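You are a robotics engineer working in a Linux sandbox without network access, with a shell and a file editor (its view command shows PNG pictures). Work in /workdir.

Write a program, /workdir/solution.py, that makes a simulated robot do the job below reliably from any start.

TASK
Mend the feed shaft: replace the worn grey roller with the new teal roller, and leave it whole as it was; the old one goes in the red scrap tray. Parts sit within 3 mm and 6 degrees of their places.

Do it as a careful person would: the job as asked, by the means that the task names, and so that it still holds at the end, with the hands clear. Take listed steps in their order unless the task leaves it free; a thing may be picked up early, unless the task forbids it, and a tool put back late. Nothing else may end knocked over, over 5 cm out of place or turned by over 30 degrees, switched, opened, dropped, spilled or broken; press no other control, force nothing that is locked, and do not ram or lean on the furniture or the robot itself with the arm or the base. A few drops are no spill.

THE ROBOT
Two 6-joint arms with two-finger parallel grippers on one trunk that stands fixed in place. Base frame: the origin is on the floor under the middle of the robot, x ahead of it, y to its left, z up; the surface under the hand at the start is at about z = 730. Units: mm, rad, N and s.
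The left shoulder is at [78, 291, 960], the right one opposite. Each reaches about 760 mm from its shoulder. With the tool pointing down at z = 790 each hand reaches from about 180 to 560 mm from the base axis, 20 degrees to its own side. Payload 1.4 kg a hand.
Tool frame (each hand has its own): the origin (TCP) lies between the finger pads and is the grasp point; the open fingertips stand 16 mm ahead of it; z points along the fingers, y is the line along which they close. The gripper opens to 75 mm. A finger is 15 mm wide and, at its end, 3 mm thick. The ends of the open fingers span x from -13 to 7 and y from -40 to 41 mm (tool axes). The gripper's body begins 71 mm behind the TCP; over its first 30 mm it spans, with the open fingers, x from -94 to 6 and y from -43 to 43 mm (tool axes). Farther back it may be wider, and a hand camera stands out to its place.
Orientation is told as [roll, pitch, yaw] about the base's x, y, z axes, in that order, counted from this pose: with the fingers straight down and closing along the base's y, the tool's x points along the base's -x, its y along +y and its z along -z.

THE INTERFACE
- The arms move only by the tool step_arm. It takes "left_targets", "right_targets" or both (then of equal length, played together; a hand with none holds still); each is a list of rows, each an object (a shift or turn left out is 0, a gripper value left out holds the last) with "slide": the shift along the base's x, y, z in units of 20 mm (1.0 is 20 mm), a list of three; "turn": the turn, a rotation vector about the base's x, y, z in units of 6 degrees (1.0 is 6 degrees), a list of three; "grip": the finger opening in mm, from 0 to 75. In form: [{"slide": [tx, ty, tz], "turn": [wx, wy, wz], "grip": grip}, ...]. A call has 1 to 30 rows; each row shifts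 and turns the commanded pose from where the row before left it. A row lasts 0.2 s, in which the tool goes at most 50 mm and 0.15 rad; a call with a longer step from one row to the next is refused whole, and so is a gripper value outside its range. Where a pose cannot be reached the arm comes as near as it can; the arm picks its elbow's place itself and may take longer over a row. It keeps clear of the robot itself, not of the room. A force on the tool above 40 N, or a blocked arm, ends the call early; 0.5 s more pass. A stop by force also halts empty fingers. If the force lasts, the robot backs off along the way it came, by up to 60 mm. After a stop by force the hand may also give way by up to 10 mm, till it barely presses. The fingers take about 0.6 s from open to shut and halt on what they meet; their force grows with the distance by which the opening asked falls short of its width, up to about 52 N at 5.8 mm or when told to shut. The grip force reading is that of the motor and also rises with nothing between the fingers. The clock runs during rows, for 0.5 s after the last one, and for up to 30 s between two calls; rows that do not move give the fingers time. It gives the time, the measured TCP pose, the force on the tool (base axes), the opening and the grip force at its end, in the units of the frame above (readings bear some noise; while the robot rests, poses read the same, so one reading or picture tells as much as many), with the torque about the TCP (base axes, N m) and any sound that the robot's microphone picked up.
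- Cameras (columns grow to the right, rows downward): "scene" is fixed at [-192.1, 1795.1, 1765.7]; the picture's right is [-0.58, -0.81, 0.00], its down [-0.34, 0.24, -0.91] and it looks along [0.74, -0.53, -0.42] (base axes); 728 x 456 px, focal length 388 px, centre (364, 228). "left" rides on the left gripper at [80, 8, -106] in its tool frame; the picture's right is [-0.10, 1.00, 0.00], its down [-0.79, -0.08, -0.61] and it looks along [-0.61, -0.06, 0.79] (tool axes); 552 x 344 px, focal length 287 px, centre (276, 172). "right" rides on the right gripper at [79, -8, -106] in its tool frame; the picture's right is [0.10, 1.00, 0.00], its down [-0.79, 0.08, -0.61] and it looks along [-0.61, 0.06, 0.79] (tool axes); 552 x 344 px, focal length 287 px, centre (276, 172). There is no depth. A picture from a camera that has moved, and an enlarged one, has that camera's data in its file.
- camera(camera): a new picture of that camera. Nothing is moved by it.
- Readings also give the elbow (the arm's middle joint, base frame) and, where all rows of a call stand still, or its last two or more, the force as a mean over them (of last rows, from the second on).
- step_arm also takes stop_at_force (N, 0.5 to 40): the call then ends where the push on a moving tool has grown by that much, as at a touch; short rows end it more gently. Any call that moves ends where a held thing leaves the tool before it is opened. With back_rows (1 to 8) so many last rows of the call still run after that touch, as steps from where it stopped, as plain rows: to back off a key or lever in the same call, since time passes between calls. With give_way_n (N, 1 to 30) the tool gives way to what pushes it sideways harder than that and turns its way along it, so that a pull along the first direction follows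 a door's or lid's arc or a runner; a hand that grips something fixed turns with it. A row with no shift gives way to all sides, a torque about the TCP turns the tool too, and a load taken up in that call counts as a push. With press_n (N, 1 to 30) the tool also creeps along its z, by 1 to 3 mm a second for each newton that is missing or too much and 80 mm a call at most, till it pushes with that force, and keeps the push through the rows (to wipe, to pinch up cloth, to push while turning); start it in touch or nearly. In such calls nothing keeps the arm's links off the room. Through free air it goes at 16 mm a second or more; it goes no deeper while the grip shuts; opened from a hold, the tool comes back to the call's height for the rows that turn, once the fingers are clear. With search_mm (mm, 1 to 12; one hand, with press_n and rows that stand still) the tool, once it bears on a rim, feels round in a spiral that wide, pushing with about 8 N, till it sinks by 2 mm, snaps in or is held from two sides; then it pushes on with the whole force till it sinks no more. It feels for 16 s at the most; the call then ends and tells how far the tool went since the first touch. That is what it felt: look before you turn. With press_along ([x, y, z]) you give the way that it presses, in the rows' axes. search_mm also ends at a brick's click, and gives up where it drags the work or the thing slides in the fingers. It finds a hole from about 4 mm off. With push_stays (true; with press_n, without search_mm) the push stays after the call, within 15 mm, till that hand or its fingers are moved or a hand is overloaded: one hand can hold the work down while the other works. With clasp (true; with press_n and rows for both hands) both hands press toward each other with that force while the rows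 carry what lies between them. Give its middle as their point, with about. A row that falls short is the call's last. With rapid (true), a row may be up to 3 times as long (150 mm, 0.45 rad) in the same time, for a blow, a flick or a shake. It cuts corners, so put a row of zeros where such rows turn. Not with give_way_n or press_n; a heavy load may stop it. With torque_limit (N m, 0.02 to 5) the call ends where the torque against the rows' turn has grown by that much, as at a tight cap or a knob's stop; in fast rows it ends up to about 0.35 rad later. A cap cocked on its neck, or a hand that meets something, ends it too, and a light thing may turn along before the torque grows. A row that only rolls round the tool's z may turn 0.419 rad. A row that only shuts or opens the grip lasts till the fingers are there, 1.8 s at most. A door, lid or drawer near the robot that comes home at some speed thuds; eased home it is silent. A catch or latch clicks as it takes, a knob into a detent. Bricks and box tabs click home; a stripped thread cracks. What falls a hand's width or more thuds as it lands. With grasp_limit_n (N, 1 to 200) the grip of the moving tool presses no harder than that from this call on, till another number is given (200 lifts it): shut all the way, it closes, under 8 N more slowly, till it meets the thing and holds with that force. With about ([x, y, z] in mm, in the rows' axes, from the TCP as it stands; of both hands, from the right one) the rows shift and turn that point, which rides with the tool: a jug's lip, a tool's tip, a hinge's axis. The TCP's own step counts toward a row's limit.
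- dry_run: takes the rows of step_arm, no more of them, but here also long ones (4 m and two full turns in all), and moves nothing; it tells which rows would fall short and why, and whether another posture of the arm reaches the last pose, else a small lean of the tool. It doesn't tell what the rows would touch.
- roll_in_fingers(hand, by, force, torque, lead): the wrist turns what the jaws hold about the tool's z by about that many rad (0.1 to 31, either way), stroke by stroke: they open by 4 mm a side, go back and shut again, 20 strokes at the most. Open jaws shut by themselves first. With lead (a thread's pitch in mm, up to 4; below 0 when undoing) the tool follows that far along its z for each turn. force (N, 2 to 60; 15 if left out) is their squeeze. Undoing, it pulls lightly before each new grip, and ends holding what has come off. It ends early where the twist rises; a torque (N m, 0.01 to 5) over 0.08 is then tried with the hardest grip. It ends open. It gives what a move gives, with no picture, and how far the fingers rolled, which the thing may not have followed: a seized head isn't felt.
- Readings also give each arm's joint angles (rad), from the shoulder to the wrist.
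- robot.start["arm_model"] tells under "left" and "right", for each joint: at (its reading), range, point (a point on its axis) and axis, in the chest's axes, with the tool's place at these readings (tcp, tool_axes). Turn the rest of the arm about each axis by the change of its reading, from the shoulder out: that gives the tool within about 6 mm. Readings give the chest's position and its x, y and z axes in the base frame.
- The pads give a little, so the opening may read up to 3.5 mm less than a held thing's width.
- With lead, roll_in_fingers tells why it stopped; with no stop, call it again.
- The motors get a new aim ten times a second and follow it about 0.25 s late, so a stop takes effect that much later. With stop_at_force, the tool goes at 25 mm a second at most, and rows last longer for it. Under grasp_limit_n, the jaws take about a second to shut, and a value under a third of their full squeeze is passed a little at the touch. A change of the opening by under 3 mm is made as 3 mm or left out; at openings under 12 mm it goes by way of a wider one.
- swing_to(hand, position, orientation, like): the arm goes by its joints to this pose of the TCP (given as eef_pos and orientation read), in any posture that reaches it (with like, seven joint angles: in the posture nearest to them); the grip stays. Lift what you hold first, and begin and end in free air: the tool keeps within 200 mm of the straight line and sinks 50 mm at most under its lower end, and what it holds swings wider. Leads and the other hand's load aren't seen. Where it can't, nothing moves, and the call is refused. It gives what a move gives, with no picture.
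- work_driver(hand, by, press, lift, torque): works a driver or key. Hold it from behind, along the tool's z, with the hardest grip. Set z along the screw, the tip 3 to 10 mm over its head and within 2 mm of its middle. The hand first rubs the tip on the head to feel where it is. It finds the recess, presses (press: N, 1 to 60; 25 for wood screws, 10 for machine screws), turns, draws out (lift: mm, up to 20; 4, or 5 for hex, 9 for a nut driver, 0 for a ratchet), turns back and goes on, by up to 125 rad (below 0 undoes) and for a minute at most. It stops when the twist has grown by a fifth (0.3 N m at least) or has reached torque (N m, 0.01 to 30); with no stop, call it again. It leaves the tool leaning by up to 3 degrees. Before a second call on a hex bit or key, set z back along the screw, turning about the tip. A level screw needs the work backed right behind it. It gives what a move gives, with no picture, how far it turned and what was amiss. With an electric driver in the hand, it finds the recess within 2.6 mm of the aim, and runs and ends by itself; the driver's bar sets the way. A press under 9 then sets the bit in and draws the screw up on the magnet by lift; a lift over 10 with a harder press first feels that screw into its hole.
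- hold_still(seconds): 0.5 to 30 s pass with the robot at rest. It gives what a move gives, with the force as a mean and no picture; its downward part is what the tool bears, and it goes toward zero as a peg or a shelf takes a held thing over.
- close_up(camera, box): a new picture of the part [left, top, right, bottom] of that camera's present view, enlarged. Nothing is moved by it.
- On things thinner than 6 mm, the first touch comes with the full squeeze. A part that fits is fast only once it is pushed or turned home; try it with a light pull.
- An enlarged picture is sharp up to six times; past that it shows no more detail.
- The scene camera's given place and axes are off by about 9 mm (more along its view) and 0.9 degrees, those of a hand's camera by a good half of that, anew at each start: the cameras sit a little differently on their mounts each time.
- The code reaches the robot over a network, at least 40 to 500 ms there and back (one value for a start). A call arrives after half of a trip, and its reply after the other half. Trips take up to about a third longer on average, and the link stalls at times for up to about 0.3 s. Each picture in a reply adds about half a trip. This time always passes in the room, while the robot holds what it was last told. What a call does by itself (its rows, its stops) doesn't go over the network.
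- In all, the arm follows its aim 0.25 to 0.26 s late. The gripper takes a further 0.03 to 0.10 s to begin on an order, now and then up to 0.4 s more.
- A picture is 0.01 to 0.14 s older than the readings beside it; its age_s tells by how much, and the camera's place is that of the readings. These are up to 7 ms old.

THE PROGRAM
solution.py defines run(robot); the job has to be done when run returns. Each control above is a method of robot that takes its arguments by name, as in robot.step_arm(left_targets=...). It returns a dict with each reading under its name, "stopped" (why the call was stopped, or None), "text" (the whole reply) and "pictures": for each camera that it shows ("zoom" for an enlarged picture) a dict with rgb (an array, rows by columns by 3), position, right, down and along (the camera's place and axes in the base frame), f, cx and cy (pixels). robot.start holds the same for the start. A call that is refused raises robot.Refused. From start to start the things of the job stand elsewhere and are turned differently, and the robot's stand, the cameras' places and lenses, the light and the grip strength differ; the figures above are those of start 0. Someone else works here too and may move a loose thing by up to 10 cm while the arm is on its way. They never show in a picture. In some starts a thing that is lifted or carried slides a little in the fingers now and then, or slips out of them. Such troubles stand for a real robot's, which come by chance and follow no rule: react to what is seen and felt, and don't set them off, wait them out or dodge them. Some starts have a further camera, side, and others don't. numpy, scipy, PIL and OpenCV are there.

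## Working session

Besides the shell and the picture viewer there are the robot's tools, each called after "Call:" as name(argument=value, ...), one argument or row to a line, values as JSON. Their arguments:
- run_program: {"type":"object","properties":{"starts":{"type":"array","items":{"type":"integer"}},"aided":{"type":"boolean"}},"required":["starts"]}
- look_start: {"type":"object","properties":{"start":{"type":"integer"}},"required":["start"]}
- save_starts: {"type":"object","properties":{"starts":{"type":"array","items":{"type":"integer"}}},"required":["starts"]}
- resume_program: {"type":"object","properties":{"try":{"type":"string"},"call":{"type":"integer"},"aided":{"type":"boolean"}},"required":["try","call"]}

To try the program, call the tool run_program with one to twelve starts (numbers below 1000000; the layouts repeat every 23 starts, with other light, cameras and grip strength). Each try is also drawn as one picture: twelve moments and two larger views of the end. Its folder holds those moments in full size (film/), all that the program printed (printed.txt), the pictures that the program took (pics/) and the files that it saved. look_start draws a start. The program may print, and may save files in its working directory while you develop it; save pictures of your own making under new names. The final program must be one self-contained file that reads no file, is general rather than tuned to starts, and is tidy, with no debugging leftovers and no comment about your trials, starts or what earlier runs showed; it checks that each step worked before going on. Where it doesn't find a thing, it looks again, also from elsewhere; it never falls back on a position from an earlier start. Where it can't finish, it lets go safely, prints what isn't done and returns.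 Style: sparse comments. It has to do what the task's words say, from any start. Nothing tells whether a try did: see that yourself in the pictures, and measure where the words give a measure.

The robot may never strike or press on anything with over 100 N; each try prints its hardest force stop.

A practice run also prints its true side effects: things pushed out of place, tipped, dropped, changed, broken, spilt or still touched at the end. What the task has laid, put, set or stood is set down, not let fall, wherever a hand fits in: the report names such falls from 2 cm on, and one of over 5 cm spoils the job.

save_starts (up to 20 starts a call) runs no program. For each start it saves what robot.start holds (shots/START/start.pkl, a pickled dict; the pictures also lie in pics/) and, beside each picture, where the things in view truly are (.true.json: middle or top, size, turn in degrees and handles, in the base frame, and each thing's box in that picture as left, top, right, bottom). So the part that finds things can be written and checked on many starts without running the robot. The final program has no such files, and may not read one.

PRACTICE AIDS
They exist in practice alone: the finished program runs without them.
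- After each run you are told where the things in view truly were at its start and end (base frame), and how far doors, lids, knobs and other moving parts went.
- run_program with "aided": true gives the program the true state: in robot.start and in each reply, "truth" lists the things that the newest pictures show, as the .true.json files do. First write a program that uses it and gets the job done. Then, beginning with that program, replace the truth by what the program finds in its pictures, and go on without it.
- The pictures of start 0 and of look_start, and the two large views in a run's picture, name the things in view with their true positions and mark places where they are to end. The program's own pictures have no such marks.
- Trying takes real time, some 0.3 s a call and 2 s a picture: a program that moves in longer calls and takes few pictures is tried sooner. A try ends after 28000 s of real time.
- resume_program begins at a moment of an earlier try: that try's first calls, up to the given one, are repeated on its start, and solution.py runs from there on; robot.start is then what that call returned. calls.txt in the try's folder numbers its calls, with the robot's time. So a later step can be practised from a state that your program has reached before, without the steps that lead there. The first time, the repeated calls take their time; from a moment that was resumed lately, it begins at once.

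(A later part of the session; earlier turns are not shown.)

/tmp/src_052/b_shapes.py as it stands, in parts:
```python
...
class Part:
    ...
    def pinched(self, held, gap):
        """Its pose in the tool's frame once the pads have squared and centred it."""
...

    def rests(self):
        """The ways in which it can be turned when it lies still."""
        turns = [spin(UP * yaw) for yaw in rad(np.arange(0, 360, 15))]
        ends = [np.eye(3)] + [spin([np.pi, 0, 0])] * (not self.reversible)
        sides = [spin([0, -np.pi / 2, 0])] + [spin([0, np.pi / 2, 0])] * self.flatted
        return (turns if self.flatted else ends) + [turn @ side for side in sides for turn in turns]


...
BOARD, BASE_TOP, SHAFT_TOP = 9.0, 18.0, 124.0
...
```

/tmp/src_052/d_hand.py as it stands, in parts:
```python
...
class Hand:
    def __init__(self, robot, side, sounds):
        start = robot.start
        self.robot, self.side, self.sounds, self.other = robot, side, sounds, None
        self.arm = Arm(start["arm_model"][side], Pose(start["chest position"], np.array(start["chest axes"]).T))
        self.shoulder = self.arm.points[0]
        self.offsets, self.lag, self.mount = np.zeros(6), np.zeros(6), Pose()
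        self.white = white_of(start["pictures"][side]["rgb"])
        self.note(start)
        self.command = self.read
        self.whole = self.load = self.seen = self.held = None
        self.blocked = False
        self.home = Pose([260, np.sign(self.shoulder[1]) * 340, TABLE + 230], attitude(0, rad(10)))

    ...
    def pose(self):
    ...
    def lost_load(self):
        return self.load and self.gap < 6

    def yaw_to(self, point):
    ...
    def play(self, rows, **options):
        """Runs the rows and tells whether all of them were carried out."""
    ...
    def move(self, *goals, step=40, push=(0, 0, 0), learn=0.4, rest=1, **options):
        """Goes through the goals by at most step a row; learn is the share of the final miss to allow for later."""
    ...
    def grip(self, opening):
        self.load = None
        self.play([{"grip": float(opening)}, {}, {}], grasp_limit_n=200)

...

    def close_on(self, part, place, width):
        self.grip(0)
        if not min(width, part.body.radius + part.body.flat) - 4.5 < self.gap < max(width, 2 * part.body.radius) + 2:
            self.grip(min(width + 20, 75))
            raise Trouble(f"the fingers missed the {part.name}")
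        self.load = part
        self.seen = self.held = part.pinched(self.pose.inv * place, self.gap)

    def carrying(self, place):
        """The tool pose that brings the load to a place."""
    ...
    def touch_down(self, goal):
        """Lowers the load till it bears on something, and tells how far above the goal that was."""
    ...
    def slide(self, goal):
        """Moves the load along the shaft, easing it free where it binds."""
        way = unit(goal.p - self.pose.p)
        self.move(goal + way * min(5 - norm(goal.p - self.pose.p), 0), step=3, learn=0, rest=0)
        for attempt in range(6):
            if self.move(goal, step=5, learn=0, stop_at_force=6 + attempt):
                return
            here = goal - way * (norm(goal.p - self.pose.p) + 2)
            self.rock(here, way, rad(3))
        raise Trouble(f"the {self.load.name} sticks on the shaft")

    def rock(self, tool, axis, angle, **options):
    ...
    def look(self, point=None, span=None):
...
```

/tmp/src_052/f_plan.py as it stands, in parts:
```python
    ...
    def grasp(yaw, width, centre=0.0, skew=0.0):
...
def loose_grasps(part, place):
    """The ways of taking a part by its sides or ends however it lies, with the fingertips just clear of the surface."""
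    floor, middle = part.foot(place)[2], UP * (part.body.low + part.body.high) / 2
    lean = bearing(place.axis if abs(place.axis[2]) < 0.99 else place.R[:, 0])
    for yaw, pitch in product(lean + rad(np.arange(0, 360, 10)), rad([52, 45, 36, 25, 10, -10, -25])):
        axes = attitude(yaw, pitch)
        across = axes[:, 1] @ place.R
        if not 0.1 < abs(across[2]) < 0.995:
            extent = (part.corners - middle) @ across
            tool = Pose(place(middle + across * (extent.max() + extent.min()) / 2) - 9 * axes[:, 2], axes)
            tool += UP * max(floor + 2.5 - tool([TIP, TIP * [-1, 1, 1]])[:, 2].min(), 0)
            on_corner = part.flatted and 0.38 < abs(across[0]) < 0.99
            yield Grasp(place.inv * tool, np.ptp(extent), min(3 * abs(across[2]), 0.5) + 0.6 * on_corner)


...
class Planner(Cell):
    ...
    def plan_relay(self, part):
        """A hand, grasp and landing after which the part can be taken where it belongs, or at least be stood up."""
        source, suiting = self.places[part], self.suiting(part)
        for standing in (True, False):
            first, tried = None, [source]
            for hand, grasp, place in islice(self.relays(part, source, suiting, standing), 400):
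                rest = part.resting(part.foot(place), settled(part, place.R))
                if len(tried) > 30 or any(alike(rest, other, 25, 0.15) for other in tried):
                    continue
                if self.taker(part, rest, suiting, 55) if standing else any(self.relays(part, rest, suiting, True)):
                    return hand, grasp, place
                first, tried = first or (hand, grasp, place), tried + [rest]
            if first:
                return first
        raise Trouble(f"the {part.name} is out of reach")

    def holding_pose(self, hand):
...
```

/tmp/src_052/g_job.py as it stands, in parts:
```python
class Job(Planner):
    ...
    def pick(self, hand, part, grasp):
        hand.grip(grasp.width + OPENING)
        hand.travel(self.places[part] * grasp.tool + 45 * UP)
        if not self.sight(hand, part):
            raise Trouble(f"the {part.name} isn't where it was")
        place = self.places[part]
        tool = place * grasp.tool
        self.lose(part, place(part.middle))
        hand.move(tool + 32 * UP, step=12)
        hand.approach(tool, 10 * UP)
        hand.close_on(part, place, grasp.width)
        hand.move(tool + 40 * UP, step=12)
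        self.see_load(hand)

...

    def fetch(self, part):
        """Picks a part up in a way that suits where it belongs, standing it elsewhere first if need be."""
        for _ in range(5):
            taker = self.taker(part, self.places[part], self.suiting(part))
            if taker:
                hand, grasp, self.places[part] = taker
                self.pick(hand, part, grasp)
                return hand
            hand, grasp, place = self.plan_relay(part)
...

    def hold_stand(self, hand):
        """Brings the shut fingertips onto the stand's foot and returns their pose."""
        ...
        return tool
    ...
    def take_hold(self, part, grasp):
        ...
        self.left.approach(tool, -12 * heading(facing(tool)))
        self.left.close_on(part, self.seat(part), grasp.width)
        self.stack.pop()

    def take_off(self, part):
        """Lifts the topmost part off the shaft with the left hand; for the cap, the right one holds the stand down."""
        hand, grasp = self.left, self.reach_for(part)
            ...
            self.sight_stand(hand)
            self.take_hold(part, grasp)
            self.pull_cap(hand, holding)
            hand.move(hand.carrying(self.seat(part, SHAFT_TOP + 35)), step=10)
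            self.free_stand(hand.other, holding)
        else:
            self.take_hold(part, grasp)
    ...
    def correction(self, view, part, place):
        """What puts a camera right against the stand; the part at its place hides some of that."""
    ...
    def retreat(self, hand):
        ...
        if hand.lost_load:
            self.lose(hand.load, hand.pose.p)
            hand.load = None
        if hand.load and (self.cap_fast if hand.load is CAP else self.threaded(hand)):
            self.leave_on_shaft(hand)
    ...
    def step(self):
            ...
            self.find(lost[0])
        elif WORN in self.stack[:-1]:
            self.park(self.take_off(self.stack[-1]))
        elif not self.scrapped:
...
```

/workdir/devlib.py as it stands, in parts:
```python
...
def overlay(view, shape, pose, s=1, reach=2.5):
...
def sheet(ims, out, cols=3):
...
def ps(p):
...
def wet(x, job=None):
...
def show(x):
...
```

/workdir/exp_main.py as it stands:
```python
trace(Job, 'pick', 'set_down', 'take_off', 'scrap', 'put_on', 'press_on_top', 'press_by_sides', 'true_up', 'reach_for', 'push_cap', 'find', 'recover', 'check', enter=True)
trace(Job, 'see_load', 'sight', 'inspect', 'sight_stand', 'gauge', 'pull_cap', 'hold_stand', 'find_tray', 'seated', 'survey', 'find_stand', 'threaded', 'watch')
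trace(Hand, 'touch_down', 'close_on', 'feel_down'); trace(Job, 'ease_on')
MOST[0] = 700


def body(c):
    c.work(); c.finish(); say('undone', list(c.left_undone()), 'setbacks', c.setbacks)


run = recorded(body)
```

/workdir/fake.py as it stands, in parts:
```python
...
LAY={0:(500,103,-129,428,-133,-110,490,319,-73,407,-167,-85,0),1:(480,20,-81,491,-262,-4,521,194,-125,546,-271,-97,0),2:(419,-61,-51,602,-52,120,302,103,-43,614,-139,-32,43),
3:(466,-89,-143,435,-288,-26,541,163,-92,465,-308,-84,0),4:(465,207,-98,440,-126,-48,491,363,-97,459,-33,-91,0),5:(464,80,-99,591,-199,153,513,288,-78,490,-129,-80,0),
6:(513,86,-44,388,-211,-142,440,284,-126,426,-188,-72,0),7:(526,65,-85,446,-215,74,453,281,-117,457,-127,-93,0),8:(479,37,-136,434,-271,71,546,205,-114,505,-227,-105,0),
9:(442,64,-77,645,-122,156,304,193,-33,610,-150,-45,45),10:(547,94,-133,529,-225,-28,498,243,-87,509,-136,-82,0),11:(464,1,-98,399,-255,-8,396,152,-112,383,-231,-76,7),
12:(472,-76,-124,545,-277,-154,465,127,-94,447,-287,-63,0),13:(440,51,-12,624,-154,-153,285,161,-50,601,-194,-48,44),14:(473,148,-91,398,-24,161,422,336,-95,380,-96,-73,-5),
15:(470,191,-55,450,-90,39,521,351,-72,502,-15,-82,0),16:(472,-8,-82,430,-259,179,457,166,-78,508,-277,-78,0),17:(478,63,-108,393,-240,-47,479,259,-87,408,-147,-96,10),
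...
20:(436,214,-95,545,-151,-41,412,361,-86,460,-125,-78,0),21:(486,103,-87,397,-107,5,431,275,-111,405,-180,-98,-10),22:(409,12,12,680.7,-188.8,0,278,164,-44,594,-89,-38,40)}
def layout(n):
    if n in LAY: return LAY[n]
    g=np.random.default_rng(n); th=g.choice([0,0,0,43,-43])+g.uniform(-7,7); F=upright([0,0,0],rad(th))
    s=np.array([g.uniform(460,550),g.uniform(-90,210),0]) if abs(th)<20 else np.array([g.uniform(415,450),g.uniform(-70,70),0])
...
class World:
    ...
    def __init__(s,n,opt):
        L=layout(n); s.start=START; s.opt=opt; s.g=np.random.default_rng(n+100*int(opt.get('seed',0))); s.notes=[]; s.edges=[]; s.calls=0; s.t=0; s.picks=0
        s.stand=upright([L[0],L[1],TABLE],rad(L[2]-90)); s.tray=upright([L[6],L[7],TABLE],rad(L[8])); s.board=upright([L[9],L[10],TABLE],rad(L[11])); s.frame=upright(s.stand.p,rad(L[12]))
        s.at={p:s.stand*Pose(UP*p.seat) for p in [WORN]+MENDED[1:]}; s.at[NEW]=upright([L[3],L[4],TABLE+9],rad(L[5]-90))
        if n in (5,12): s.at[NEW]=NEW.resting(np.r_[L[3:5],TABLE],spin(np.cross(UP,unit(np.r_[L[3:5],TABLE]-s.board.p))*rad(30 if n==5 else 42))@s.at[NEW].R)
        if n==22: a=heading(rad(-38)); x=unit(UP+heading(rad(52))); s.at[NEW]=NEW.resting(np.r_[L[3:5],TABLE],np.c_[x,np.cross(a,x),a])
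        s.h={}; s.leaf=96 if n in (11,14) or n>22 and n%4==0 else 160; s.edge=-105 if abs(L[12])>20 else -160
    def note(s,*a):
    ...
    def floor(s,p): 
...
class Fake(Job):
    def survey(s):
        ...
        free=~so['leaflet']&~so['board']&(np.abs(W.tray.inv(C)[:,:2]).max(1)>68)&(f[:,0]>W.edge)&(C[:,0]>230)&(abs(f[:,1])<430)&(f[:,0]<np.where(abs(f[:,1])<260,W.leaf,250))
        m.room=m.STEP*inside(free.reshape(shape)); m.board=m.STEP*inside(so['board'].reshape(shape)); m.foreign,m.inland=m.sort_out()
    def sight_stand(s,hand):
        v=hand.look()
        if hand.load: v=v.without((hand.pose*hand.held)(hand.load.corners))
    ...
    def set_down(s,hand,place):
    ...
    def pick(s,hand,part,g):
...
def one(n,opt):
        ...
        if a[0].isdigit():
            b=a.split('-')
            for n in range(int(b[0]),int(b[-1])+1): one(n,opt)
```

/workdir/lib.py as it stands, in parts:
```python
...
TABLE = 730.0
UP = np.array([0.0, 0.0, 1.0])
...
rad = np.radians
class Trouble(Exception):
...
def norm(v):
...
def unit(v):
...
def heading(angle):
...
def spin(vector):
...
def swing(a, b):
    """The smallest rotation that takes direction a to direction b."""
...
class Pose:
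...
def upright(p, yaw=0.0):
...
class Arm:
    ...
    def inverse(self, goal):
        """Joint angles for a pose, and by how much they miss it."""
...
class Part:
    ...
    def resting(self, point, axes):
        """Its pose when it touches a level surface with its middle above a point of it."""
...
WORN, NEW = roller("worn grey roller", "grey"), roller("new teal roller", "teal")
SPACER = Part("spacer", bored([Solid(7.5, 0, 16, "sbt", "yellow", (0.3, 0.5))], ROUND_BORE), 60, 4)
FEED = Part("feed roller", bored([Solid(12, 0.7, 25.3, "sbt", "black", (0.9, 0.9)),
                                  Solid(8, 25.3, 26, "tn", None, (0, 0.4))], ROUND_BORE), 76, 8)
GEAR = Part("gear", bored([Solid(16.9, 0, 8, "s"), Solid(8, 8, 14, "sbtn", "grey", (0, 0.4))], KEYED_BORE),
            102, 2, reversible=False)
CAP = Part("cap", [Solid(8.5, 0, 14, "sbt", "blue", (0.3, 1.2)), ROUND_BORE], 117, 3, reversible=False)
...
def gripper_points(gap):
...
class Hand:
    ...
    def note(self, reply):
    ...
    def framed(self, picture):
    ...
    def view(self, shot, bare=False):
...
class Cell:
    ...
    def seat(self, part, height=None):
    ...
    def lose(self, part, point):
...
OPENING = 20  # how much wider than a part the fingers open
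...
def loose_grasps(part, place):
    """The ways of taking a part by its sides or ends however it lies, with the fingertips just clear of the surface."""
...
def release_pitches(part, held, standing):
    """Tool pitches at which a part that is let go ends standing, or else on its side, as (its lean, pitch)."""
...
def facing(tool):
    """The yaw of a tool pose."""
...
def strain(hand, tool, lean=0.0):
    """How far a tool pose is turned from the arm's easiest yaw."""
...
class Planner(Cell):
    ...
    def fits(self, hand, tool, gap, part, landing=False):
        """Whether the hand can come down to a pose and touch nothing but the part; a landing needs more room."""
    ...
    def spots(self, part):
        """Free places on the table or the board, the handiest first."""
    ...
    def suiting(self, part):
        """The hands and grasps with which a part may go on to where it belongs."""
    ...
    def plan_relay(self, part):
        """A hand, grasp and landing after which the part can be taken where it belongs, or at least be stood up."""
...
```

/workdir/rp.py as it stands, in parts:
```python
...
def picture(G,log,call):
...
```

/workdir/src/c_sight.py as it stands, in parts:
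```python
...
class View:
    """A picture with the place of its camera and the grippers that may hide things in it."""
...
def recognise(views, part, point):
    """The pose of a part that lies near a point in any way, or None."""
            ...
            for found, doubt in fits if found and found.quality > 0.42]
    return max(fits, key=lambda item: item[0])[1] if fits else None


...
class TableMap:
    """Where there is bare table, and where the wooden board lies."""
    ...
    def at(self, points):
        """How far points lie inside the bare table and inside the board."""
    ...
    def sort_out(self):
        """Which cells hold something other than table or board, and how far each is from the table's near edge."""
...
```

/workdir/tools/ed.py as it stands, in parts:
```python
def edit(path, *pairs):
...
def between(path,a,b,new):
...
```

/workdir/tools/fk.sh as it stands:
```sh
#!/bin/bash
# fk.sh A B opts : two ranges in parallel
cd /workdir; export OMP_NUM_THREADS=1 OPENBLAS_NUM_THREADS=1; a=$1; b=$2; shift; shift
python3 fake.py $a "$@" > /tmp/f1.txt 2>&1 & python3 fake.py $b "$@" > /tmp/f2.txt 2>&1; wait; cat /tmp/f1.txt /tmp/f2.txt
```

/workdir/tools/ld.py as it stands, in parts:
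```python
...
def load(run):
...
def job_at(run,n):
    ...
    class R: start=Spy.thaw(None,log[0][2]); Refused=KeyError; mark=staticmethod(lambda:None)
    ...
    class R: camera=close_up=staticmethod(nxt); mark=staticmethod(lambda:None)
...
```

View /workdir/v/a.png

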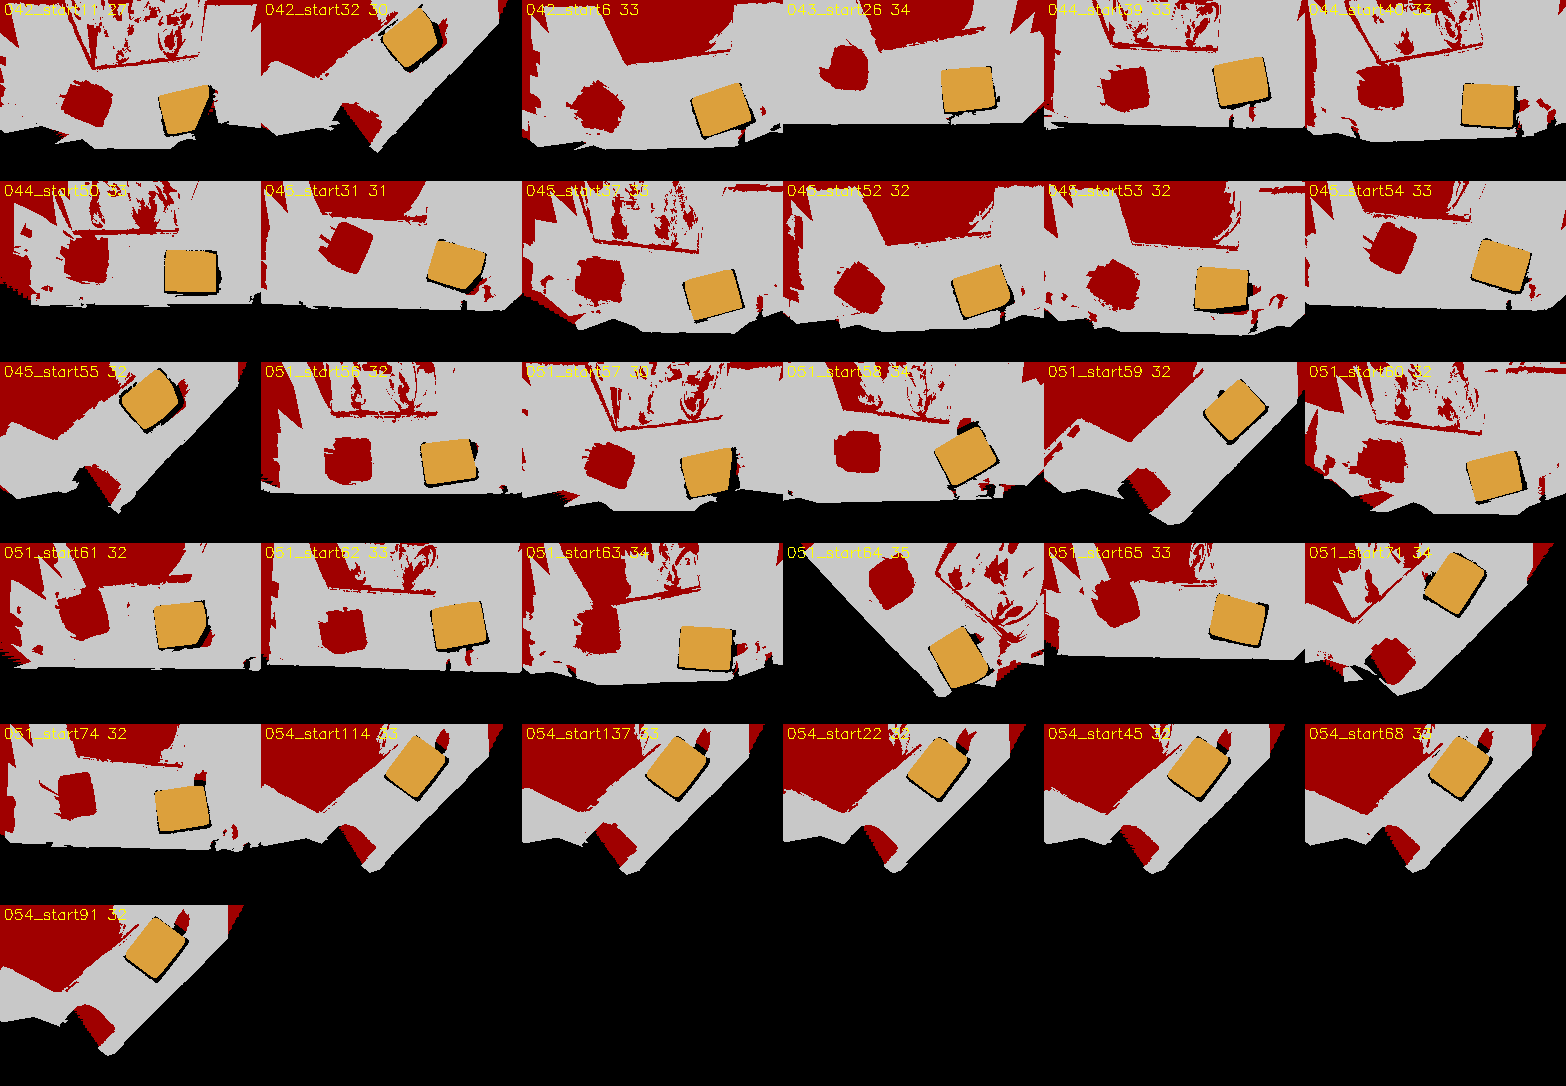

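```bash
cd /workdir && cat /tmp/ed.py; cat > /tmp/mk.py <<'PY'
exec(open('/tmp/ld.py').read())
import glob
for f in sorted(glob.glob('/tmp/tmv/*.pkl')):
    out,stand=pickle.load(open(f,'rb')); stand=wet(stand)
    t=TableMap([View(p,wet(c),b) for p,c,b,w in out],stand)
    pickle.dump(t.__dict__,open('/tmp/tmv/map_%s.dat'%f.split('start')[1][:-4],'wb'))
PY
python3 /tmp/mk.py; ls /tmp/tmv/*.dat | tr '\n' ' '
python3 - <<'PY'
s=open('/workdir/fake.py').read()
s=s.replace("""def layout(n):
    if n in LAY: return LAY[n]
""","""import os
def layout(n):
    if n<1000: return LAY[n%23]
""")
s=s.replace("L=layout(n); s.start","L=layout(n); s.n=n; s.start").replace("if n in (5,12): s.at","n=n%23 if n<1000 else n\n        if n in (5,12): s.at")
s=s.replace("""m.foreign,m.inland=m.sort_out()
""","""m.foreign,m.inland=m.sort_out()
        if W.n<1000 and os.path.exists(f:='/tmp/tmv/map_%d.dat'%W.n): m.__dict__.update(pickle.load(open(f,'rb')))
""")
s=s.replace("""            b=a.split('-')
            for n in range(int(b[0]),int(b[-1])+1): one(n,opt)""","""            for b in a.split(','):
                b=b.split('-')
                for n in range(int(b[0]),int(b[-1])+1): one(n,opt)""")
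open('/workdir/fake.py','w').write(s)
PY
/tmp/fk.sh 22,45,68 91,114,137 | cut -c1-330
```

```text
def edit(path, *pairs):
    path='/workdir/'+path; s=open(path).read()
    for a,b in pairs:
        assert s.count(a)==1,(path,a,s.count(a)); s=s.replace(a,b)
    open(path,'w').write(s)
def between(path,a,b,new):
    path='/workdir/'+path; s=open(path).read(); i=s.index(a); j=s.index(b,i) if b else len(s); open(path,'w').write(s[:i]+new+s[j:])
/tmp/tmv/map_11.dat /tmp/tmv/map_114.dat /tmp/tmv/map_137.dat /tmp/tmv/map_22.dat /tmp/tmv/map_26.dat /tmp/tmv/map_31.dat /tmp/tmv/map_32.dat /tmp/tmv/map_37.dat /tmp/tmv/map_39.dat /tmp/tmv/map_40.dat /tmp/tmv/map_45.dat /tmp/tmv/map_50.dat /tmp/tmv/map_52.dat /tmp/tmv/map_53.dat /tmp/tmv/map_54.dat /tmp/tmv/map_55.dat /tmp/tmv/map_56.dat /tmp/tmv/map_57.dat /tmp/tmv/map_58.dat /tmp/tmv/map_59.dat /tmp/tmv/map_6.dat /tmp/tmv/map_60.dat /tmp/tmv/map_61.dat /tmp/tmv/map_62.dat /tmp/tmv/map_63.dat /tmp/tmv/map_64.dat /tmp/tmv/map_65.dat /tmp/tmv/map_68.dat /tmp/tmv/map_71.dat /tmp/tmv/map_74.dat /tmp/tmv/map_91.dat 22 ok picks 12 [178, 107, 176, 203, 172, 50] calls 237 t 498 cpu 9 
45 ok picks 12 [178, 107, 176, 37, 147, 40] calls 235 t 490 cpu 9 
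68 ok picks 12 [178, 107, 176, 203, 172, 50] calls 237 t 498 cpu 9 
91 ok picks 14 [178, 107, 28, 42, 156, 178, 216] calls 262 t 546 cpu 12 
114 ok picks 12 [178, 107, 195, 203, 174, 50] calls 237 t 499 cpu 9 
137 ok picks 13 [178, 107, 195, 38, 137, 154, 41] calls 249 t 520 cpu 10 
```

```bash
cd /workdir && cat > /tmp/d23.py <<'PY'
exec(open('/tmp/ld.py').read())
for run in sys.argv[1:]:
    c=job_at(run,40); c.table.__dict__.update(pickle.load(open('/tmp/tmv/map_%s.dat'%run.split('start')[1],'rb')))
    print(run,ps(c.stand),ps(c.places[NEW]))
    for crowded in (0,1):
        if crowded:
            c.stack=[]; c.places.update({SPACER:upright([561,-33,739]),FEED:upright([324,54,730]),GEAR:upright([366,94,730]),CAP:upright([425,107,730]),WORN:upright([279,171,734])})
        src=c.places[NEW]
        print(' spots',len(c.spots(NEW)),'grasps',[(h.side,round(np.degrees(facing(src*g.tool))),release_pitches(NEW,g.tool.inv,False)) for h in c.hands for g in loose_grasps(NEW,src) if c.fits(h,src*g.tool,g.width+OPENING,NEW)])
        try:
            h,g,p=c.plan_relay(NEW); print('  ',h.side,show(g),ps(p))
        except Trouble as e: print('  ',e)
PY
python3 /tmp/d23.py 054_start22 054_start45 054_start68 054_start91 054_start114 054_start137 | cut -c1-250
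```

```text
054_start22 [409.9  14.1 730. ] tilt [0. 0.] yaw -76 [ 691.3 -196.1  754. ] tilt [-42.   38.9] z0.04 yaw 1
 spots 103 grasps [('right', 47, [(0, np.float64(0.4363323129985824)), (0, np.float64(0.17453292519943295))]), ('right', 47, [(0, np.float64(0.4363323129985824)), (0, np.float64(0.17453292519943295))])]
   right G(yaw 46 pitch 89) [435.3 130.4 748. ] tilt [-43.7  37. ] z0.03 yaw 24
 spots 46 grasps [('right', 47, [(0, np.float64(0.4363323129985824)), (0, np.float64(0.17453292519943295))]), ('right', 47, [(0, np.float64(0.4363323129985824)), (0, np.float64(0.17453292519943295))])]
   right G(yaw 46 pitch 89) [546.3 -94.8 757. ] tilt [-39.6  41.4] z0.03 yaw 18
054_start45 [409.4  18.9 730. ] tilt [0. 0.] yaw -76 [ 694.2 -190.8  750.8] tilt [-42.5  38.4] z0.00 yaw 3
 spots 99 grasps [('right', 48, [(0, np.float64(0.4363323129985824)), (0, np.float64(0.17453292519943295))]), ('right', 48, [(0, np.float64(0.4363323129985824)), (0, np.float64(0.17453292519943295))])]
   right G(yaw 45 pitch 90) [572.5 -49.  757. ] tilt [-34.9  45.4] z0.00 yaw 12
 spots 40 grasps [('right', 48, [(0, np.float64(0.4363323129985824)), (0, np.float64(0.17453292519943295))]), ('right', 48, [(0, np.float64(0.4363323129985824)), (0, np.float64(0.17453292519943295))])]
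   right G(yaw 45 pitch 90) [ 432.6 -118.9  748. ] tilt [-35.2  45.2] z0.00 yaw 13
054_start68 [412.8  18.5 730. ] tilt [0. 0.] yaw -76 [ 698.2 -191.3  745.9] tilt [-44.2  36.5] z-0.03 yaw 13
 spots 100 grasps [('right', 50, [(0, np.float64(0.4363323129985824)), (0, np.float64(0.17453292519943295))]), ('right', 50, [(0, np.float64(0.4363323129985824)), (0, np.float64(0.17453292519943295))])]
   right G(yaw -143 pitch 91) [575.7 -63.5 757.7] tilt [-34.2  46. ] z-0.02 yaw 19
 spots 43 grasps [('right', 50, [(0, np.float64(0.4363323129985824)), (0, np.float64(0.17453292519943295))]), ('right', 50, [(0, np.float64(0.4363323129985824)), (0, np.float64(0.17453292519943295))])]
   right G(yaw -143 pitch 91) [ 563.1 -104.4  757.7] tilt [-39.2  41.7] z-0.02 yaw 26
054_start91 [410.9  13.5 730. ] tilt [0. 0.] yaw -77 [ 693.3 -196.8  744.7] tilt [-42.2  38.8] z-0.00 yaw 137
 spots 99 grasps [('right', 47, [(0, np.float64(0.4363323129985824)), (0, np.float64(0.17453292519943295))]), ('right', 47, [(0, np.float64(0.4363323129985824)), (0, np.float64(0.17453292519943295))])]
   right G(yaw -270 pitch 90) [436.4 129.9 744.6] tilt [-44.1  36.6] z-0.00 yaw 160
 spots 47 grasps [('right', 47, [(0, np.float64(0.4363323129985824)), (0, np.float64(0.17453292519943295))]), ('right', 47, [(0, np.float64(0.4363323129985824)), (0, np.float64(0.17453292519943295))])]
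   right G(yaw -270 pitch 90) [ 433.9 -124.5  746.8] tilt [-34.7  45.6] z-0.00 yaw 162
054_start114 [411.2  17.5 730. ] tilt [0. 0.] yaw -77 [ 693.2 -193.3  752.6] tilt [-42.4  38.5] z0.03 yaw 3
 spots 102 grasps [('right', 48, [(0, np.float64(0.4363323129985824)), (0, np.float64(0.17453292519943295))]), ('right', 48, [(0, np.float64(0.4363323129985824)), (0, np.float64(0.17453292519943295))])]
   right G(yaw 45 pitch 89) [575.9 -63.  756.9] tilt [-40.9  40.1] z0.03 yaw 21
 spots 44 grasps [('right', 48, [(0, np.float64(0.4363323129985824)), (0, np.float64(0.17453292519943295))]), ('right', 48, [(0, np.float64(0.4363323129985824)), (0, np.float64(0.17453292519943295))])]
   right G(yaw 45 pitch 89) [ 563.1 -103.7  756.9] tilt [-45.2  35.2] z0.03 yaw 27
054_start137 [411.1  13.4 730. ] tilt [0. 0.] yaw -77 [ 694.  -195.2  753.5] tilt [-42.  39.] z-0.00 yaw 1
 spots 99 grasps [('right', 47, [(0, np.float64(0.4363323129985824)), (0, np.float64(0.17453292519943295))]), ('right', 47, [(0, np.float64(0.4363323129985824)), (0, np.float64(0.17453292519943295))])]
   right G(yaw -134 pitch 90) [575.9 -67.  757. ] tilt [-41.1  40. ] z-0.00 yaw 20
 spots 46 grasps [('right', 47, [(0, np.float64(0.4363323129985824)), (0, np.float64(0.17453292519943295))]), ('right', 47, [(0, np.float64(0.4363323129985824)), (0, np.float64(0.17453292519943295))])]
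   right G(yaw -134 pitch 90) [547.6 -95.3 757. ] tilt [-40.1  41. ] z-0.00 yaw 19
```

```bash
cd /workdir && cat > /tmp/d24.py <<'PY'
exec(open('/tmp/ld.py').read())
import json
run='054_start22'; log,states,fits=load(run); c=job_at(run,40)
print([(i,l[0]) for i,l in enumerate(log)][-6:])
views=[]
for call,name in ((30,'039_zoom'),(32,'041_zoom')):
    J=json.load(open('/workdir/runs/052_start22/pics/%s.json'%name)); old=rp.picture(G,log,call)
    print({k:np.round(v,2) for k,v in J.items() if k in ('position','along','f','cx','cy')},{k:np.round(old[k],2) for k in ('position','along','f','cx','cy')})
    r=[x[2] for x in log[:call] if x[0]=='step_arm'][-1]
    for h in c.hands: h.note(r)
    h=getattr(c,log[call][1]['camera'])
    P=dict(old,**{k:J[k] for k in ('position','right','down','along','f','cx','cy')},rgb=cv2.imread('/workdir/runs/052_start22/pics/%s.png'%name)[...,::-1])
    views.append(h.view(h.framed(P)))
p=recognise(views,NEW,c.last_seen[NEW]); print(ps(p),p(NEW.middle),p.R[:,0])
c.places[NEW]=p
try: print(c.plan_relay(NEW))
except Trouble as e: print(e)
h=c.right; src=p
for g in loose_grasps(NEW, src):
    t = src * g.tool
    if strain(h, t) < rad(80) and h.arm.inverse(t)[1] < 1:
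        P = t(gripper_points(round(g.width + OPENING))); room, board = c.table.at(P); z = P[:, 2] - TABLE
        print('facing %.0f pitch %.0f' % tuple(np.degrees([facing(t), np.arcsin(-t.R[2, 0])])), 'elbow %.2f %.2f' % (h.arm.inverse(t)[0][2], h.arm.inverse(t + 60 * UP)[0][2]),'low %.1f' % z.min(),c.fits(h, t, g.width + OPENING, NEW))
sheet([overlay(v,NEW.solids,p,1)[::-1,::-1] for v in views],'/workdir/v/a.png',2)
PY
python3 /tmp/d24.py | cut -c1-330; sed -n '/^def agree/,/^def recognise/p' src/c_sight.py
```

```text
[(27, 'step_arm'), (28, 'close_up'), (29, 'step_arm'), (30, 'close_up'), (31, 'step_arm'), (32, 'close_up')]
{'position': array([ 455.8, -119.4,  971.1]), 'along': array([ 0.85, -0.24, -0.47]), 'f': np.float64(988.6), 'cx': np.float64(289.8), 'cy': np.float64(430.0)} {'position': array([ 453. , -120.6,  970.6]), 'along': array([ 0.85, -0.24, -0.47]), 'f': np.float64(988.6), 'cx': np.float64(289.8), 'cy': np.float64(433.4)}
{'position': array([ 506.3, -354.5,  971.1]), 'along': array([ 0.63,  0.61, -0.49]), 'f': np.float64(985.3), 'cx': np.float64(277.7), 'cy': np.float64(425.7)} {'position': array([ 504. , -354.4,  969.6]), 'along': array([ 0.63,  0.6 , -0.49]), 'f': np.float64(978.8), 'cx': np.float64(277.7), 'cy': np.float64(415.5)}
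[ 670.1 -175.2  752.3] tilt [ 40.6 -39.9] z0.11 yaw 92 [ 680.74 -185.67  753.9 ] [0.43 0.55 0.72]
the new teal roller is out of reach
def agree(views, part, poses, lean):
    """Fits one pose to several views, each of which has placed the part a little differently."""
    middles = np.array([fit([view], part.solids, pose, (6, 3, 0.02, 0.1)).pose(part.middle)
                        for view, pose in zip(views, poses)])
    rays = unit(middles - [view.camera.p for view in views])
    across = np.eye(3) - rays[:, :, None] * rays[:, None]
    middle = np.linalg.solve(across.sum(0) + 0.01 * np.eye(3),
                             np.einsum("nij,nj->i", across, middles) + 0.01 * middles.mean(0))
    misses = np.einsum("nij,nj->ni", across, middle - middles)
    views = [view.shifted(miss) for view, miss in zip(views, misses)]
    found = fit(views, part.solids, Pose(middle, poses[0].R) * Pose(-part.middle), (3, 3, lean, 0.15))
    shares = [colour_share(view, part.solids, found.pose)[0] for view in views]
    return found if norm(misses).max() < 5 and np.mean(shares) > 0.45 else None


def cross_check(eye, side_view, part, pose):
    """Corrects how far a part is from the eye that saw it by the bearing that a second camera has on it."""
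    ray = unit(pose(part.middle) - eye)
    shifts, body = grid((7, 0.5), (4, 0.5)) @ [ray, UP], [part.body._replace(edges=part.body.edges + "b")]
    best = pose + shifts[np.argmax(match(side_view, body, pose, shifts) - (norm(shifts) / 25) ** 2)]
    seen = fit([side_view], body, best, (0.5, 0.5, 0.001, 0.001), (3, 2.5)).pose.p
    across = np.cross(seen - side_view.camera.p, UP)
    pose += ray * ((seen - pose.p) @ across) / (ray @ across)
    return pose + UP * (seen - pose.p) / 2


def recognise(views, part, point):
```

```bash
cd /workdir && python3 - <<'PY'
exec(open('/tmp/ed.py').read())
edit('src/b_shapes.py',
('''    def rests(self):
''','''    def levelled(self, pose):
        """The same pose, but exactly on end or on its side if it is nearly so."""
        rise = abs(pose.axis[2])
        axis = unit(pose.axis * [rise < 0.98, rise < 0.98, rise > 0.19])
        return Pose(pose(self.middle), swing(pose.axis, axis) @ pose.R) * Pose(-self.middle)

    def rests(self):
'''))
edit('src/c_sight.py',
('''    return max(fits, key=lambda item: item[0])[1] if fits else None
''','''    return part.levelled(max(fits, key=lambda item: item[0])[1]) if fits else None
'''))
edit('src/d_hand.py',
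('''        self.blocked = False
''','''        self.least_gap, self.blocked = 0, False
'''),
('''        return self.load and self.gap < 6
''','''        return self.load and self.gap < self.least_gap
'''),
('''    def close_on(self, part, place, width):
        self.grip(0)
        if not min(width, part.body.radius + part.body.flat) - 4.5 < self.gap < max(width, 2 * part.body.radius) + 2:
            self.grip(min(width + 20, 75))
            raise Trouble(f"the fingers missed the {part.name}")
        self.load = part
        self.seen = self.held = part.pinched(self.pose.inv * place, self.gap)
''','''    def close_on(self, part, place):
        opening = self.gap
        self.grip(0)
        held = part.pinched(self.pose.inv * place, self.gap)
        width = np.ptp(held(part.corners)[:, 1])
        if not min(width, part.body.radius + part.body.flat) - 4.5 < self.gap < max(width, 2 * part.body.radius) + 2:
            self.grip(opening)
            raise Trouble(f"the fingers missed the {part.name}")
        self.load, self.seen, self.held = part, held, held
        self.least_gap = min(self.gap - 4, 10)  # fingers that lose a part may shut on the shaft instead
'''),
('''        self.play([{"grip": float(opening)}, {}, {}], grasp_limit_n=200)''','''        self.play([{"grip": float(min(opening, 75))}, {}, {}], grasp_limit_n=200)'''))
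edit('src/f_plan.py',
('''        if not 0.1 < abs(across[2]) < 0.995:
''','''        by_ends, skew = abs(across[2]) > 0.7, min(abs(across[2]), norm(across[:2]))
        if skew < (0.25 if by_ends else 0.1):
'''),
('''min(3 * abs(across[2]), 0.5) + 0.6 * on_corner)''','''3 * skew + 0.5 * by_ends + 0.6 * on_corner)'''),
('''        raise Trouble(f"the {part.name} is out of reach")
''','''        self.lose(part, source(part.middle))
        raise Trouble(f"the {part.name} is out of reach")
'''))
edit('src/g_job.py',
('hand.close_on(part, place, grasp.width)','hand.close_on(part, place)'),
('self.left.close_on(part, self.seat(part), grasp.width)','self.left.close_on(part, self.seat(part))'),
('''            self.lose(hand.load, hand.pose.p)
            hand.load = None
''','''            self.lose(hand.load, hand.pose.p)
            hand.grip(2 * hand.load.body.radius + OPENING)
'''),
('''            self.take_hold(part, grasp)
            hand.slide(hand.carrying(self.seat(part, SHAFT_TOP + 12)))
            hand.move(hand.carrying(self.seat(part, SHAFT_TOP + 35)), step=10)
        return hand
''','''            self.take_hold(part, grasp)
            self.draw_off(hand)
        return hand
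'''),
('''    def take_off(self, part):
''','''    def draw_off(self, hand):
        """Lifts the load off the shaft; if it sticks or takes the stand along, it is lowered again."""
        part, start = hand.load, hand.pose
        try:
            hand.slide(hand.carrying(self.seat(part, SHAFT_TOP + 12)))
            hand.move(hand.carrying(self.seat(part, SHAFT_TOP + 35)), step=10)
            self.correction(hand.look(self.stand(62 * UP), 175), part, hand.pose * hand.held)
        except Trouble:
            if not hand.lost_load:
                hand.touch_down(start)
            raise

    def take_off(self, part):
'''))
PY
./build.sh devlib.py exp_main.py && python3 /tmp/d24.py | tail -8 | cut -c1-200
```

```text
(<Hand object at 0x7fd71c533250>, Grasp(tool=<Pose object at 0x7fd7098c70b0>, width=np.float64(29.999999999999993), skew=np.float64(0.5000000000000006)), <Pose object at 0x7fd7098a4cb0>)
facing 36 pitch 52 elbow 1.20 1.18 low 8.0 True
facing 36 pitch 45 elbow 1.00 0.95 low 14.7 True
facing 36 pitch 36 elbow 0.51 0.20 low 14.7 False
facing 46 pitch 52 elbow 1.06 1.04 low 8.0 True
facing 46 pitch 45 elbow 0.84 0.78 low 14.7 True
facing 56 pitch 52 elbow 0.84 0.80 low 8.0 True
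facing 56 pitch 45 elbow 0.54 0.35 low 14.7 False
```

```bash
cd /workdir && python3 - <<'PY'
exec(open('/tmp/ed.py').read())
between('src/g_job.py','    def draw_off(self, hand):','    def take_off(self, part):','')
edit('src/g_job.py',
('''            self.draw_off(hand)
''','''            hand.slide(hand.carrying(self.seat(part, SHAFT_TOP + 12)))
            hand.move(hand.carrying(self.seat(part, SHAFT_TOP + 35)), step=10)
'''))
edit('src/d_hand.py',
('''        """Moves the load along the shaft, easing it free where it binds."""
        way = unit(goal.p - self.pose.p)
''','''        """Draws the load up the shaft, easing it free where it binds; if it won't come, it is lowered again."""
        start, way = self.pose, unit(goal.p - self.pose.p)
'''),
('''        raise Trouble(f"the {self.load.name} sticks on the shaft")
''','''        self.touch_down(start)
        raise Trouble(f"the {self.load.name} sticks on the shaft")
'''))
s=open('fake.py').read()
s=s.replace("""        s.h={}; s.leaf""","""        if 'lie' in opt and n!=22:
            a=heading(s.g.uniform(0,6.3)); r=s.g.choice([0,0,np.pi,s.g.uniform(-1.2,1.2)]); x=spin(a*r)@UP; s.at[NEW]=NEW.resting(np.r_[L[3:5],s.floor(np.r_[L[3:5],TABLE])],np.c_[x,np.cross(a,x),a])
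        if 'seed' in opt: p=s.at[NEW]; s.at[NEW]=Pose(p(NEW.middle)+np.r_[s.g.normal(0,3,2),0],spin(UP*s.g.normal(0,.07))@p.R)*Pose(-NEW.middle)
        s.h={}; s.leaf""")
s=s.replace("for n in range(int(b[0]),int(b[-1])+1): one(n,opt)","""for n in range(int(b[0]),int(b[-1])+1):
                    for k in range(int(opt.get('reps',1))): one(n,dict(opt,seed=k) if 'reps' in opt else opt)""")
open('fake.py','w').write(s)
PY
./build.sh devlib.py exp_main.py; time /tmp/fk.sh 22,45,68 91,114,137 reps=6 | cut -c1-250
```

```text
22 ok picks 12 [178, 107, 176, 203, 172, 50] calls 237 t 498 cpu 10 
22 ok picks 12 [178, 107, 176, 203, 172, 50] calls 237 t 498 cpu 9 
22 ok picks 12 [178, 107, 176, 203, 172, 50] calls 237 t 498 cpu 10 
22 ok picks 12 [178, 107, 176, 203, 172, 50] calls 237 t 498 cpu 9 
22 ok picks 12 [178, 107, 176, 203, 172, 50] calls 237 t 498 cpu 9 
22 ok picks 12 [178, 107, 176, 203, 172, 50] calls 237 t 498 cpu 9 
45 ok picks 13 [178, 107, 176, 37, 44, 44, 38] calls 249 t 523 cpu 10 
45 ok picks 12 [178, 107, 176, 37, 44, 150] calls 235 t 496 cpu 9 
45 ok picks 11 [178, 107, 176, 37, 41] calls 222 t 464 cpu 8 
45 ok picks 13 [178, 107, 176, 37, 44, 44, 38] calls 249 t 523 cpu 10 
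45 ok picks 13 [178, 107, 176, 37, 44, 44, 38] calls 249 t 523 cpu 11 
45 ok picks 13 [178, 107, 176, 37, 44, 44, 38] calls 249 t 524 cpu 10 
68 ok picks 13 [178, 107, 176, 203, 44, 35, 178] calls 251 t 533 cpu 10 
68 ok picks 13 [178, 107, 176, 203, 44, 35, 178] calls 251 t 534 cpu 10 
68 ok picks 13 [178, 107, 176, 203, 44, 35, 178] calls 251 t 533 cpu 9 
68 ok picks 11 [178, 107, 176, 203, 42] calls 222 t 464 cpu 8 
68 ok picks 13 [178, 107, 176, 203, 44, 35, 178] calls 251 t 534 cpu 10 
68 ok picks 13 [178, 107, 176, 203, 44, 35, 178] calls 251 t 533 cpu 9 
91 ok picks 14 [178, 107, 28, 42, 156, 178, 216] calls 262 t 547 cpu 16 
91 ok picks 14 [178, 107, 28, 42, 156, 178, 216] calls 262 t 547 cpu 15 
91 UNDONE picks 19 [178, 107, 28, 42, 143, 143, 143] calls 322 t 673 cpu 107 Setback: the new teal roller can't be taken the right way round*2; Setback: too many
91 UNDONE picks 19 [178, 107, 28, 42, 143, 143, 143] calls 322 t 672 cpu 98 Setback: the new teal roller can't be taken the right way round*2; Setback: too many
91 ok picks 14 [178, 107, 28, 42, 156, 178, 216] calls 262 t 546 cpu 13 
91 ok picks 14 [178, 107, 28, 42, 156, 178, 216] calls 262 t 547 cpu 15 
114 ok picks 13 [178, 107, 195, 203, 44, 35, 165] calls 251 t 532 cpu 10 
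114 ok picks 13 [178, 107, 195, 203, 44, 35, 165] calls 251 t 533 cpu 10 
114 ok picks 13 [178, 107, 195, 203, 44, 35, 165] calls 251 t 533 cpu 10 
114 ok picks 11 [178, 107, 195, 203, 41] calls 222 t 466 cpu 8 
114 ok picks 13 [178, 107, 195, 203, 44, 35, 165] calls 251 t 532 cpu 10 
114 ok picks 13 [178, 107, 195, 203, 44, 35, 165] calls 251 t 533 cpu 10 
137 ok picks 12 [178, 107, 195, 38, 167, 42] calls 236 t 491 cpu 11 
137 ok picks 11 [178, 107, 195, 38, 41] calls 222 t 464 cpu 8 
137 ok picks 12 [178, 107, 195, 38, 167, 42] calls 236 t 491 cpu 10 
137 ok picks 12 [178, 107, 195, 38, 167, 42] calls 236 t 491 cpu 10 
137 ok picks 12 [178, 107, 195, 38, 167, 42] calls 236 t 491 cpu 10 
137 ok picks 13 [178, 107, 195, 38, 137, 159, 40] calls 249 t 519 cpu 12 
real	6m25.179s
user	9m2.999s
sys	0m0.521s
```

```bash
cd /workdir && python3 - <<'PY'
exec(open('/tmp/ed.py').read())
between('src/g_job.py','    def fetch(self, part):','    def hold_stand(','''    def make_ready(self, part):
        """Moves a loose part till it can be taken as suits where it belongs, and returns that hand and grasp."""
        for _ in range(5):
            taker = self.taker(part, self.places[part], self.suiting(part))
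            if taker:
                hand, grasp, self.places[part] = taker
                return hand, grasp
            hand, grasp, place = self.plan_relay(part)
            self.pick(hand, part, grasp)
            self.set_down(hand, place)
        raise Trouble(f"the {part.name} can't be taken the right way round")

    def fetch(self, part):
        hand, grasp = self.make_ready(part)
        self.pick(hand, part, grasp)
        return hand

''')
edit('src/g_job.py',
('''        elif WORN in self.stack[:-1]:
''','''        elif WORN in self.stack and abs(self.places[NEW].axis[2]) < 0.5:
            self.make_ready(NEW)  # standing it up takes room, so this comes before any part is laid out
        elif WORN in self.stack[:-1]:
'''))
PY
./build.sh devlib.py exp_main.py; time /tmp/fk.sh 22,45,68 91,114,137 reps=4 | cut -c1-250; python3 fake.py 22 v | cut -c1-150
```

```text
22 ok picks 12 [194, 42, 178, 107, 176, 203] calls 236 t 495 cpu 9 
22 ok picks 12 [194, 42, 178, 107, 176, 203] calls 236 t 494 cpu 9 
22 ok picks 12 [194, 42, 178, 107, 176, 203] calls 236 t 494 cpu 9 
22 ok picks 12 [194, 42, 178, 107, 176, 203] calls 236 t 494 cpu 9 
45 ok picks 12 [194, 61, 178, 126, 176, 42] calls 236 t 494 cpu 10 
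45 ok picks 12 [194, 61, 178, 126, 176, 42] calls 236 t 494 cpu 9 
45 ok picks 11 [41, 178, 107, 176, 37] calls 220 t 458 cpu 8 
45 ok picks 12 [194, 61, 178, 126, 176, 42] calls 236 t 494 cpu 8 
68 ok picks 12 [183, 61, 178, 126, 176, 203] calls 236 t 495 cpu 9 
68 ok picks 12 [183, 61, 178, 126, 176, 203] calls 236 t 495 cpu 9 
68 ok picks 12 [183, 61, 178, 126, 176, 203] calls 236 t 495 cpu 8 
68 ok picks 12 [183, 61, 178, 126, 176, 203] calls 236 t 495 cpu 9 
91 ok picks 12 [194, 31, 178, 107, 176, 33] calls 236 t 495 cpu 9 
91 ok picks 12 [194, 31, 178, 107, 176, 33] calls 236 t 496 cpu 9 
91 ok picks 11 [32, 178, 107, 28, 176] calls 220 t 457 cpu 8 
91 ok picks 11 [32, 178, 107, 28, 176] calls 220 t 457 cpu 8 
114 ok picks 12 [183, 31, 178, 107, 195, 203] calls 236 t 496 cpu 9 
114 ok picks 12 [183, 31, 178, 107, 195, 203] calls 236 t 496 cpu 9 
114 ok picks 12 [183, 31, 178, 107, 195, 203] calls 236 t 495 cpu 9 
114 ok picks 11 [41, 178, 107, 195, 203] calls 220 t 459 cpu 7 
137 ok picks 12 [194, 44, 178, 107, 195, 42] calls 235 t 491 cpu 9 
137 ok picks 11 [51, 178, 107, 195, 28] calls 220 t 456 cpu 8 
137 ok picks 12 [194, 44, 178, 107, 195, 42] calls 235 t 491 cpu 8 
137 ok picks 12 [194, 44, 178, 107, 195, 42] calls 235 t 491 cpu 9 
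pick right new teal roller [ 668.9 -179.6  748. ] [ 0.8 -0.6  0. ] yaw 97 pitch 45 facing 52 strain 42
   down [411.4 147.6 748. ] [ 0.8 -0.6 -0. ] pitch 25 facing 50
pick left new teal roller [411.4 147.6 748. ] [ 0.8 -0.6 -0. ] yaw 141 pitch 36 facing -40 strain 16
   down [299.6  45.  764.1] [-0.2 -0.3 -0.9] pitch -32 facing -118
   down [423. 110. 730.] [0. 0. 1.] pitch 30 facing -18
   down [353.  82. 730.] [-0. -0.  1.] pitch 30 facing -47
   down [549. -44. 739.] [0. 0. 1.] pitch 30 facing -45
   down [409. 166. 730.] [-0.  0.  1.] pitch 30 facing -21
pick right new teal roller [297.  40. 730.] [ 0. -0.  1.] yaw -119 pitch 36 facing 61 strain 6
pick left spacer [409. 166. 730.] [0. 0. 1.] yaw -51 pitch 30 facing -21 strain 0
pick left feed roller [549. -44. 739.] [0. 0. 1.] yaw -75 pitch 30 facing -45 strain 10
pick left gear [353.  82. 730.] [-0. -0.  1.] yaw -62 pitch 30 facing -47 strain 10
pick left cap [423. 110. 730.] [0. 0. 1.] yaw -48 pitch 30 facing -18 strain 10
22 ok picks 12 [194, 42, 178, 107, 176, 203] calls 236 t 495 cpu 9 
real	1m45.905s
user	3m24.678s
sys	0m0.278s
```

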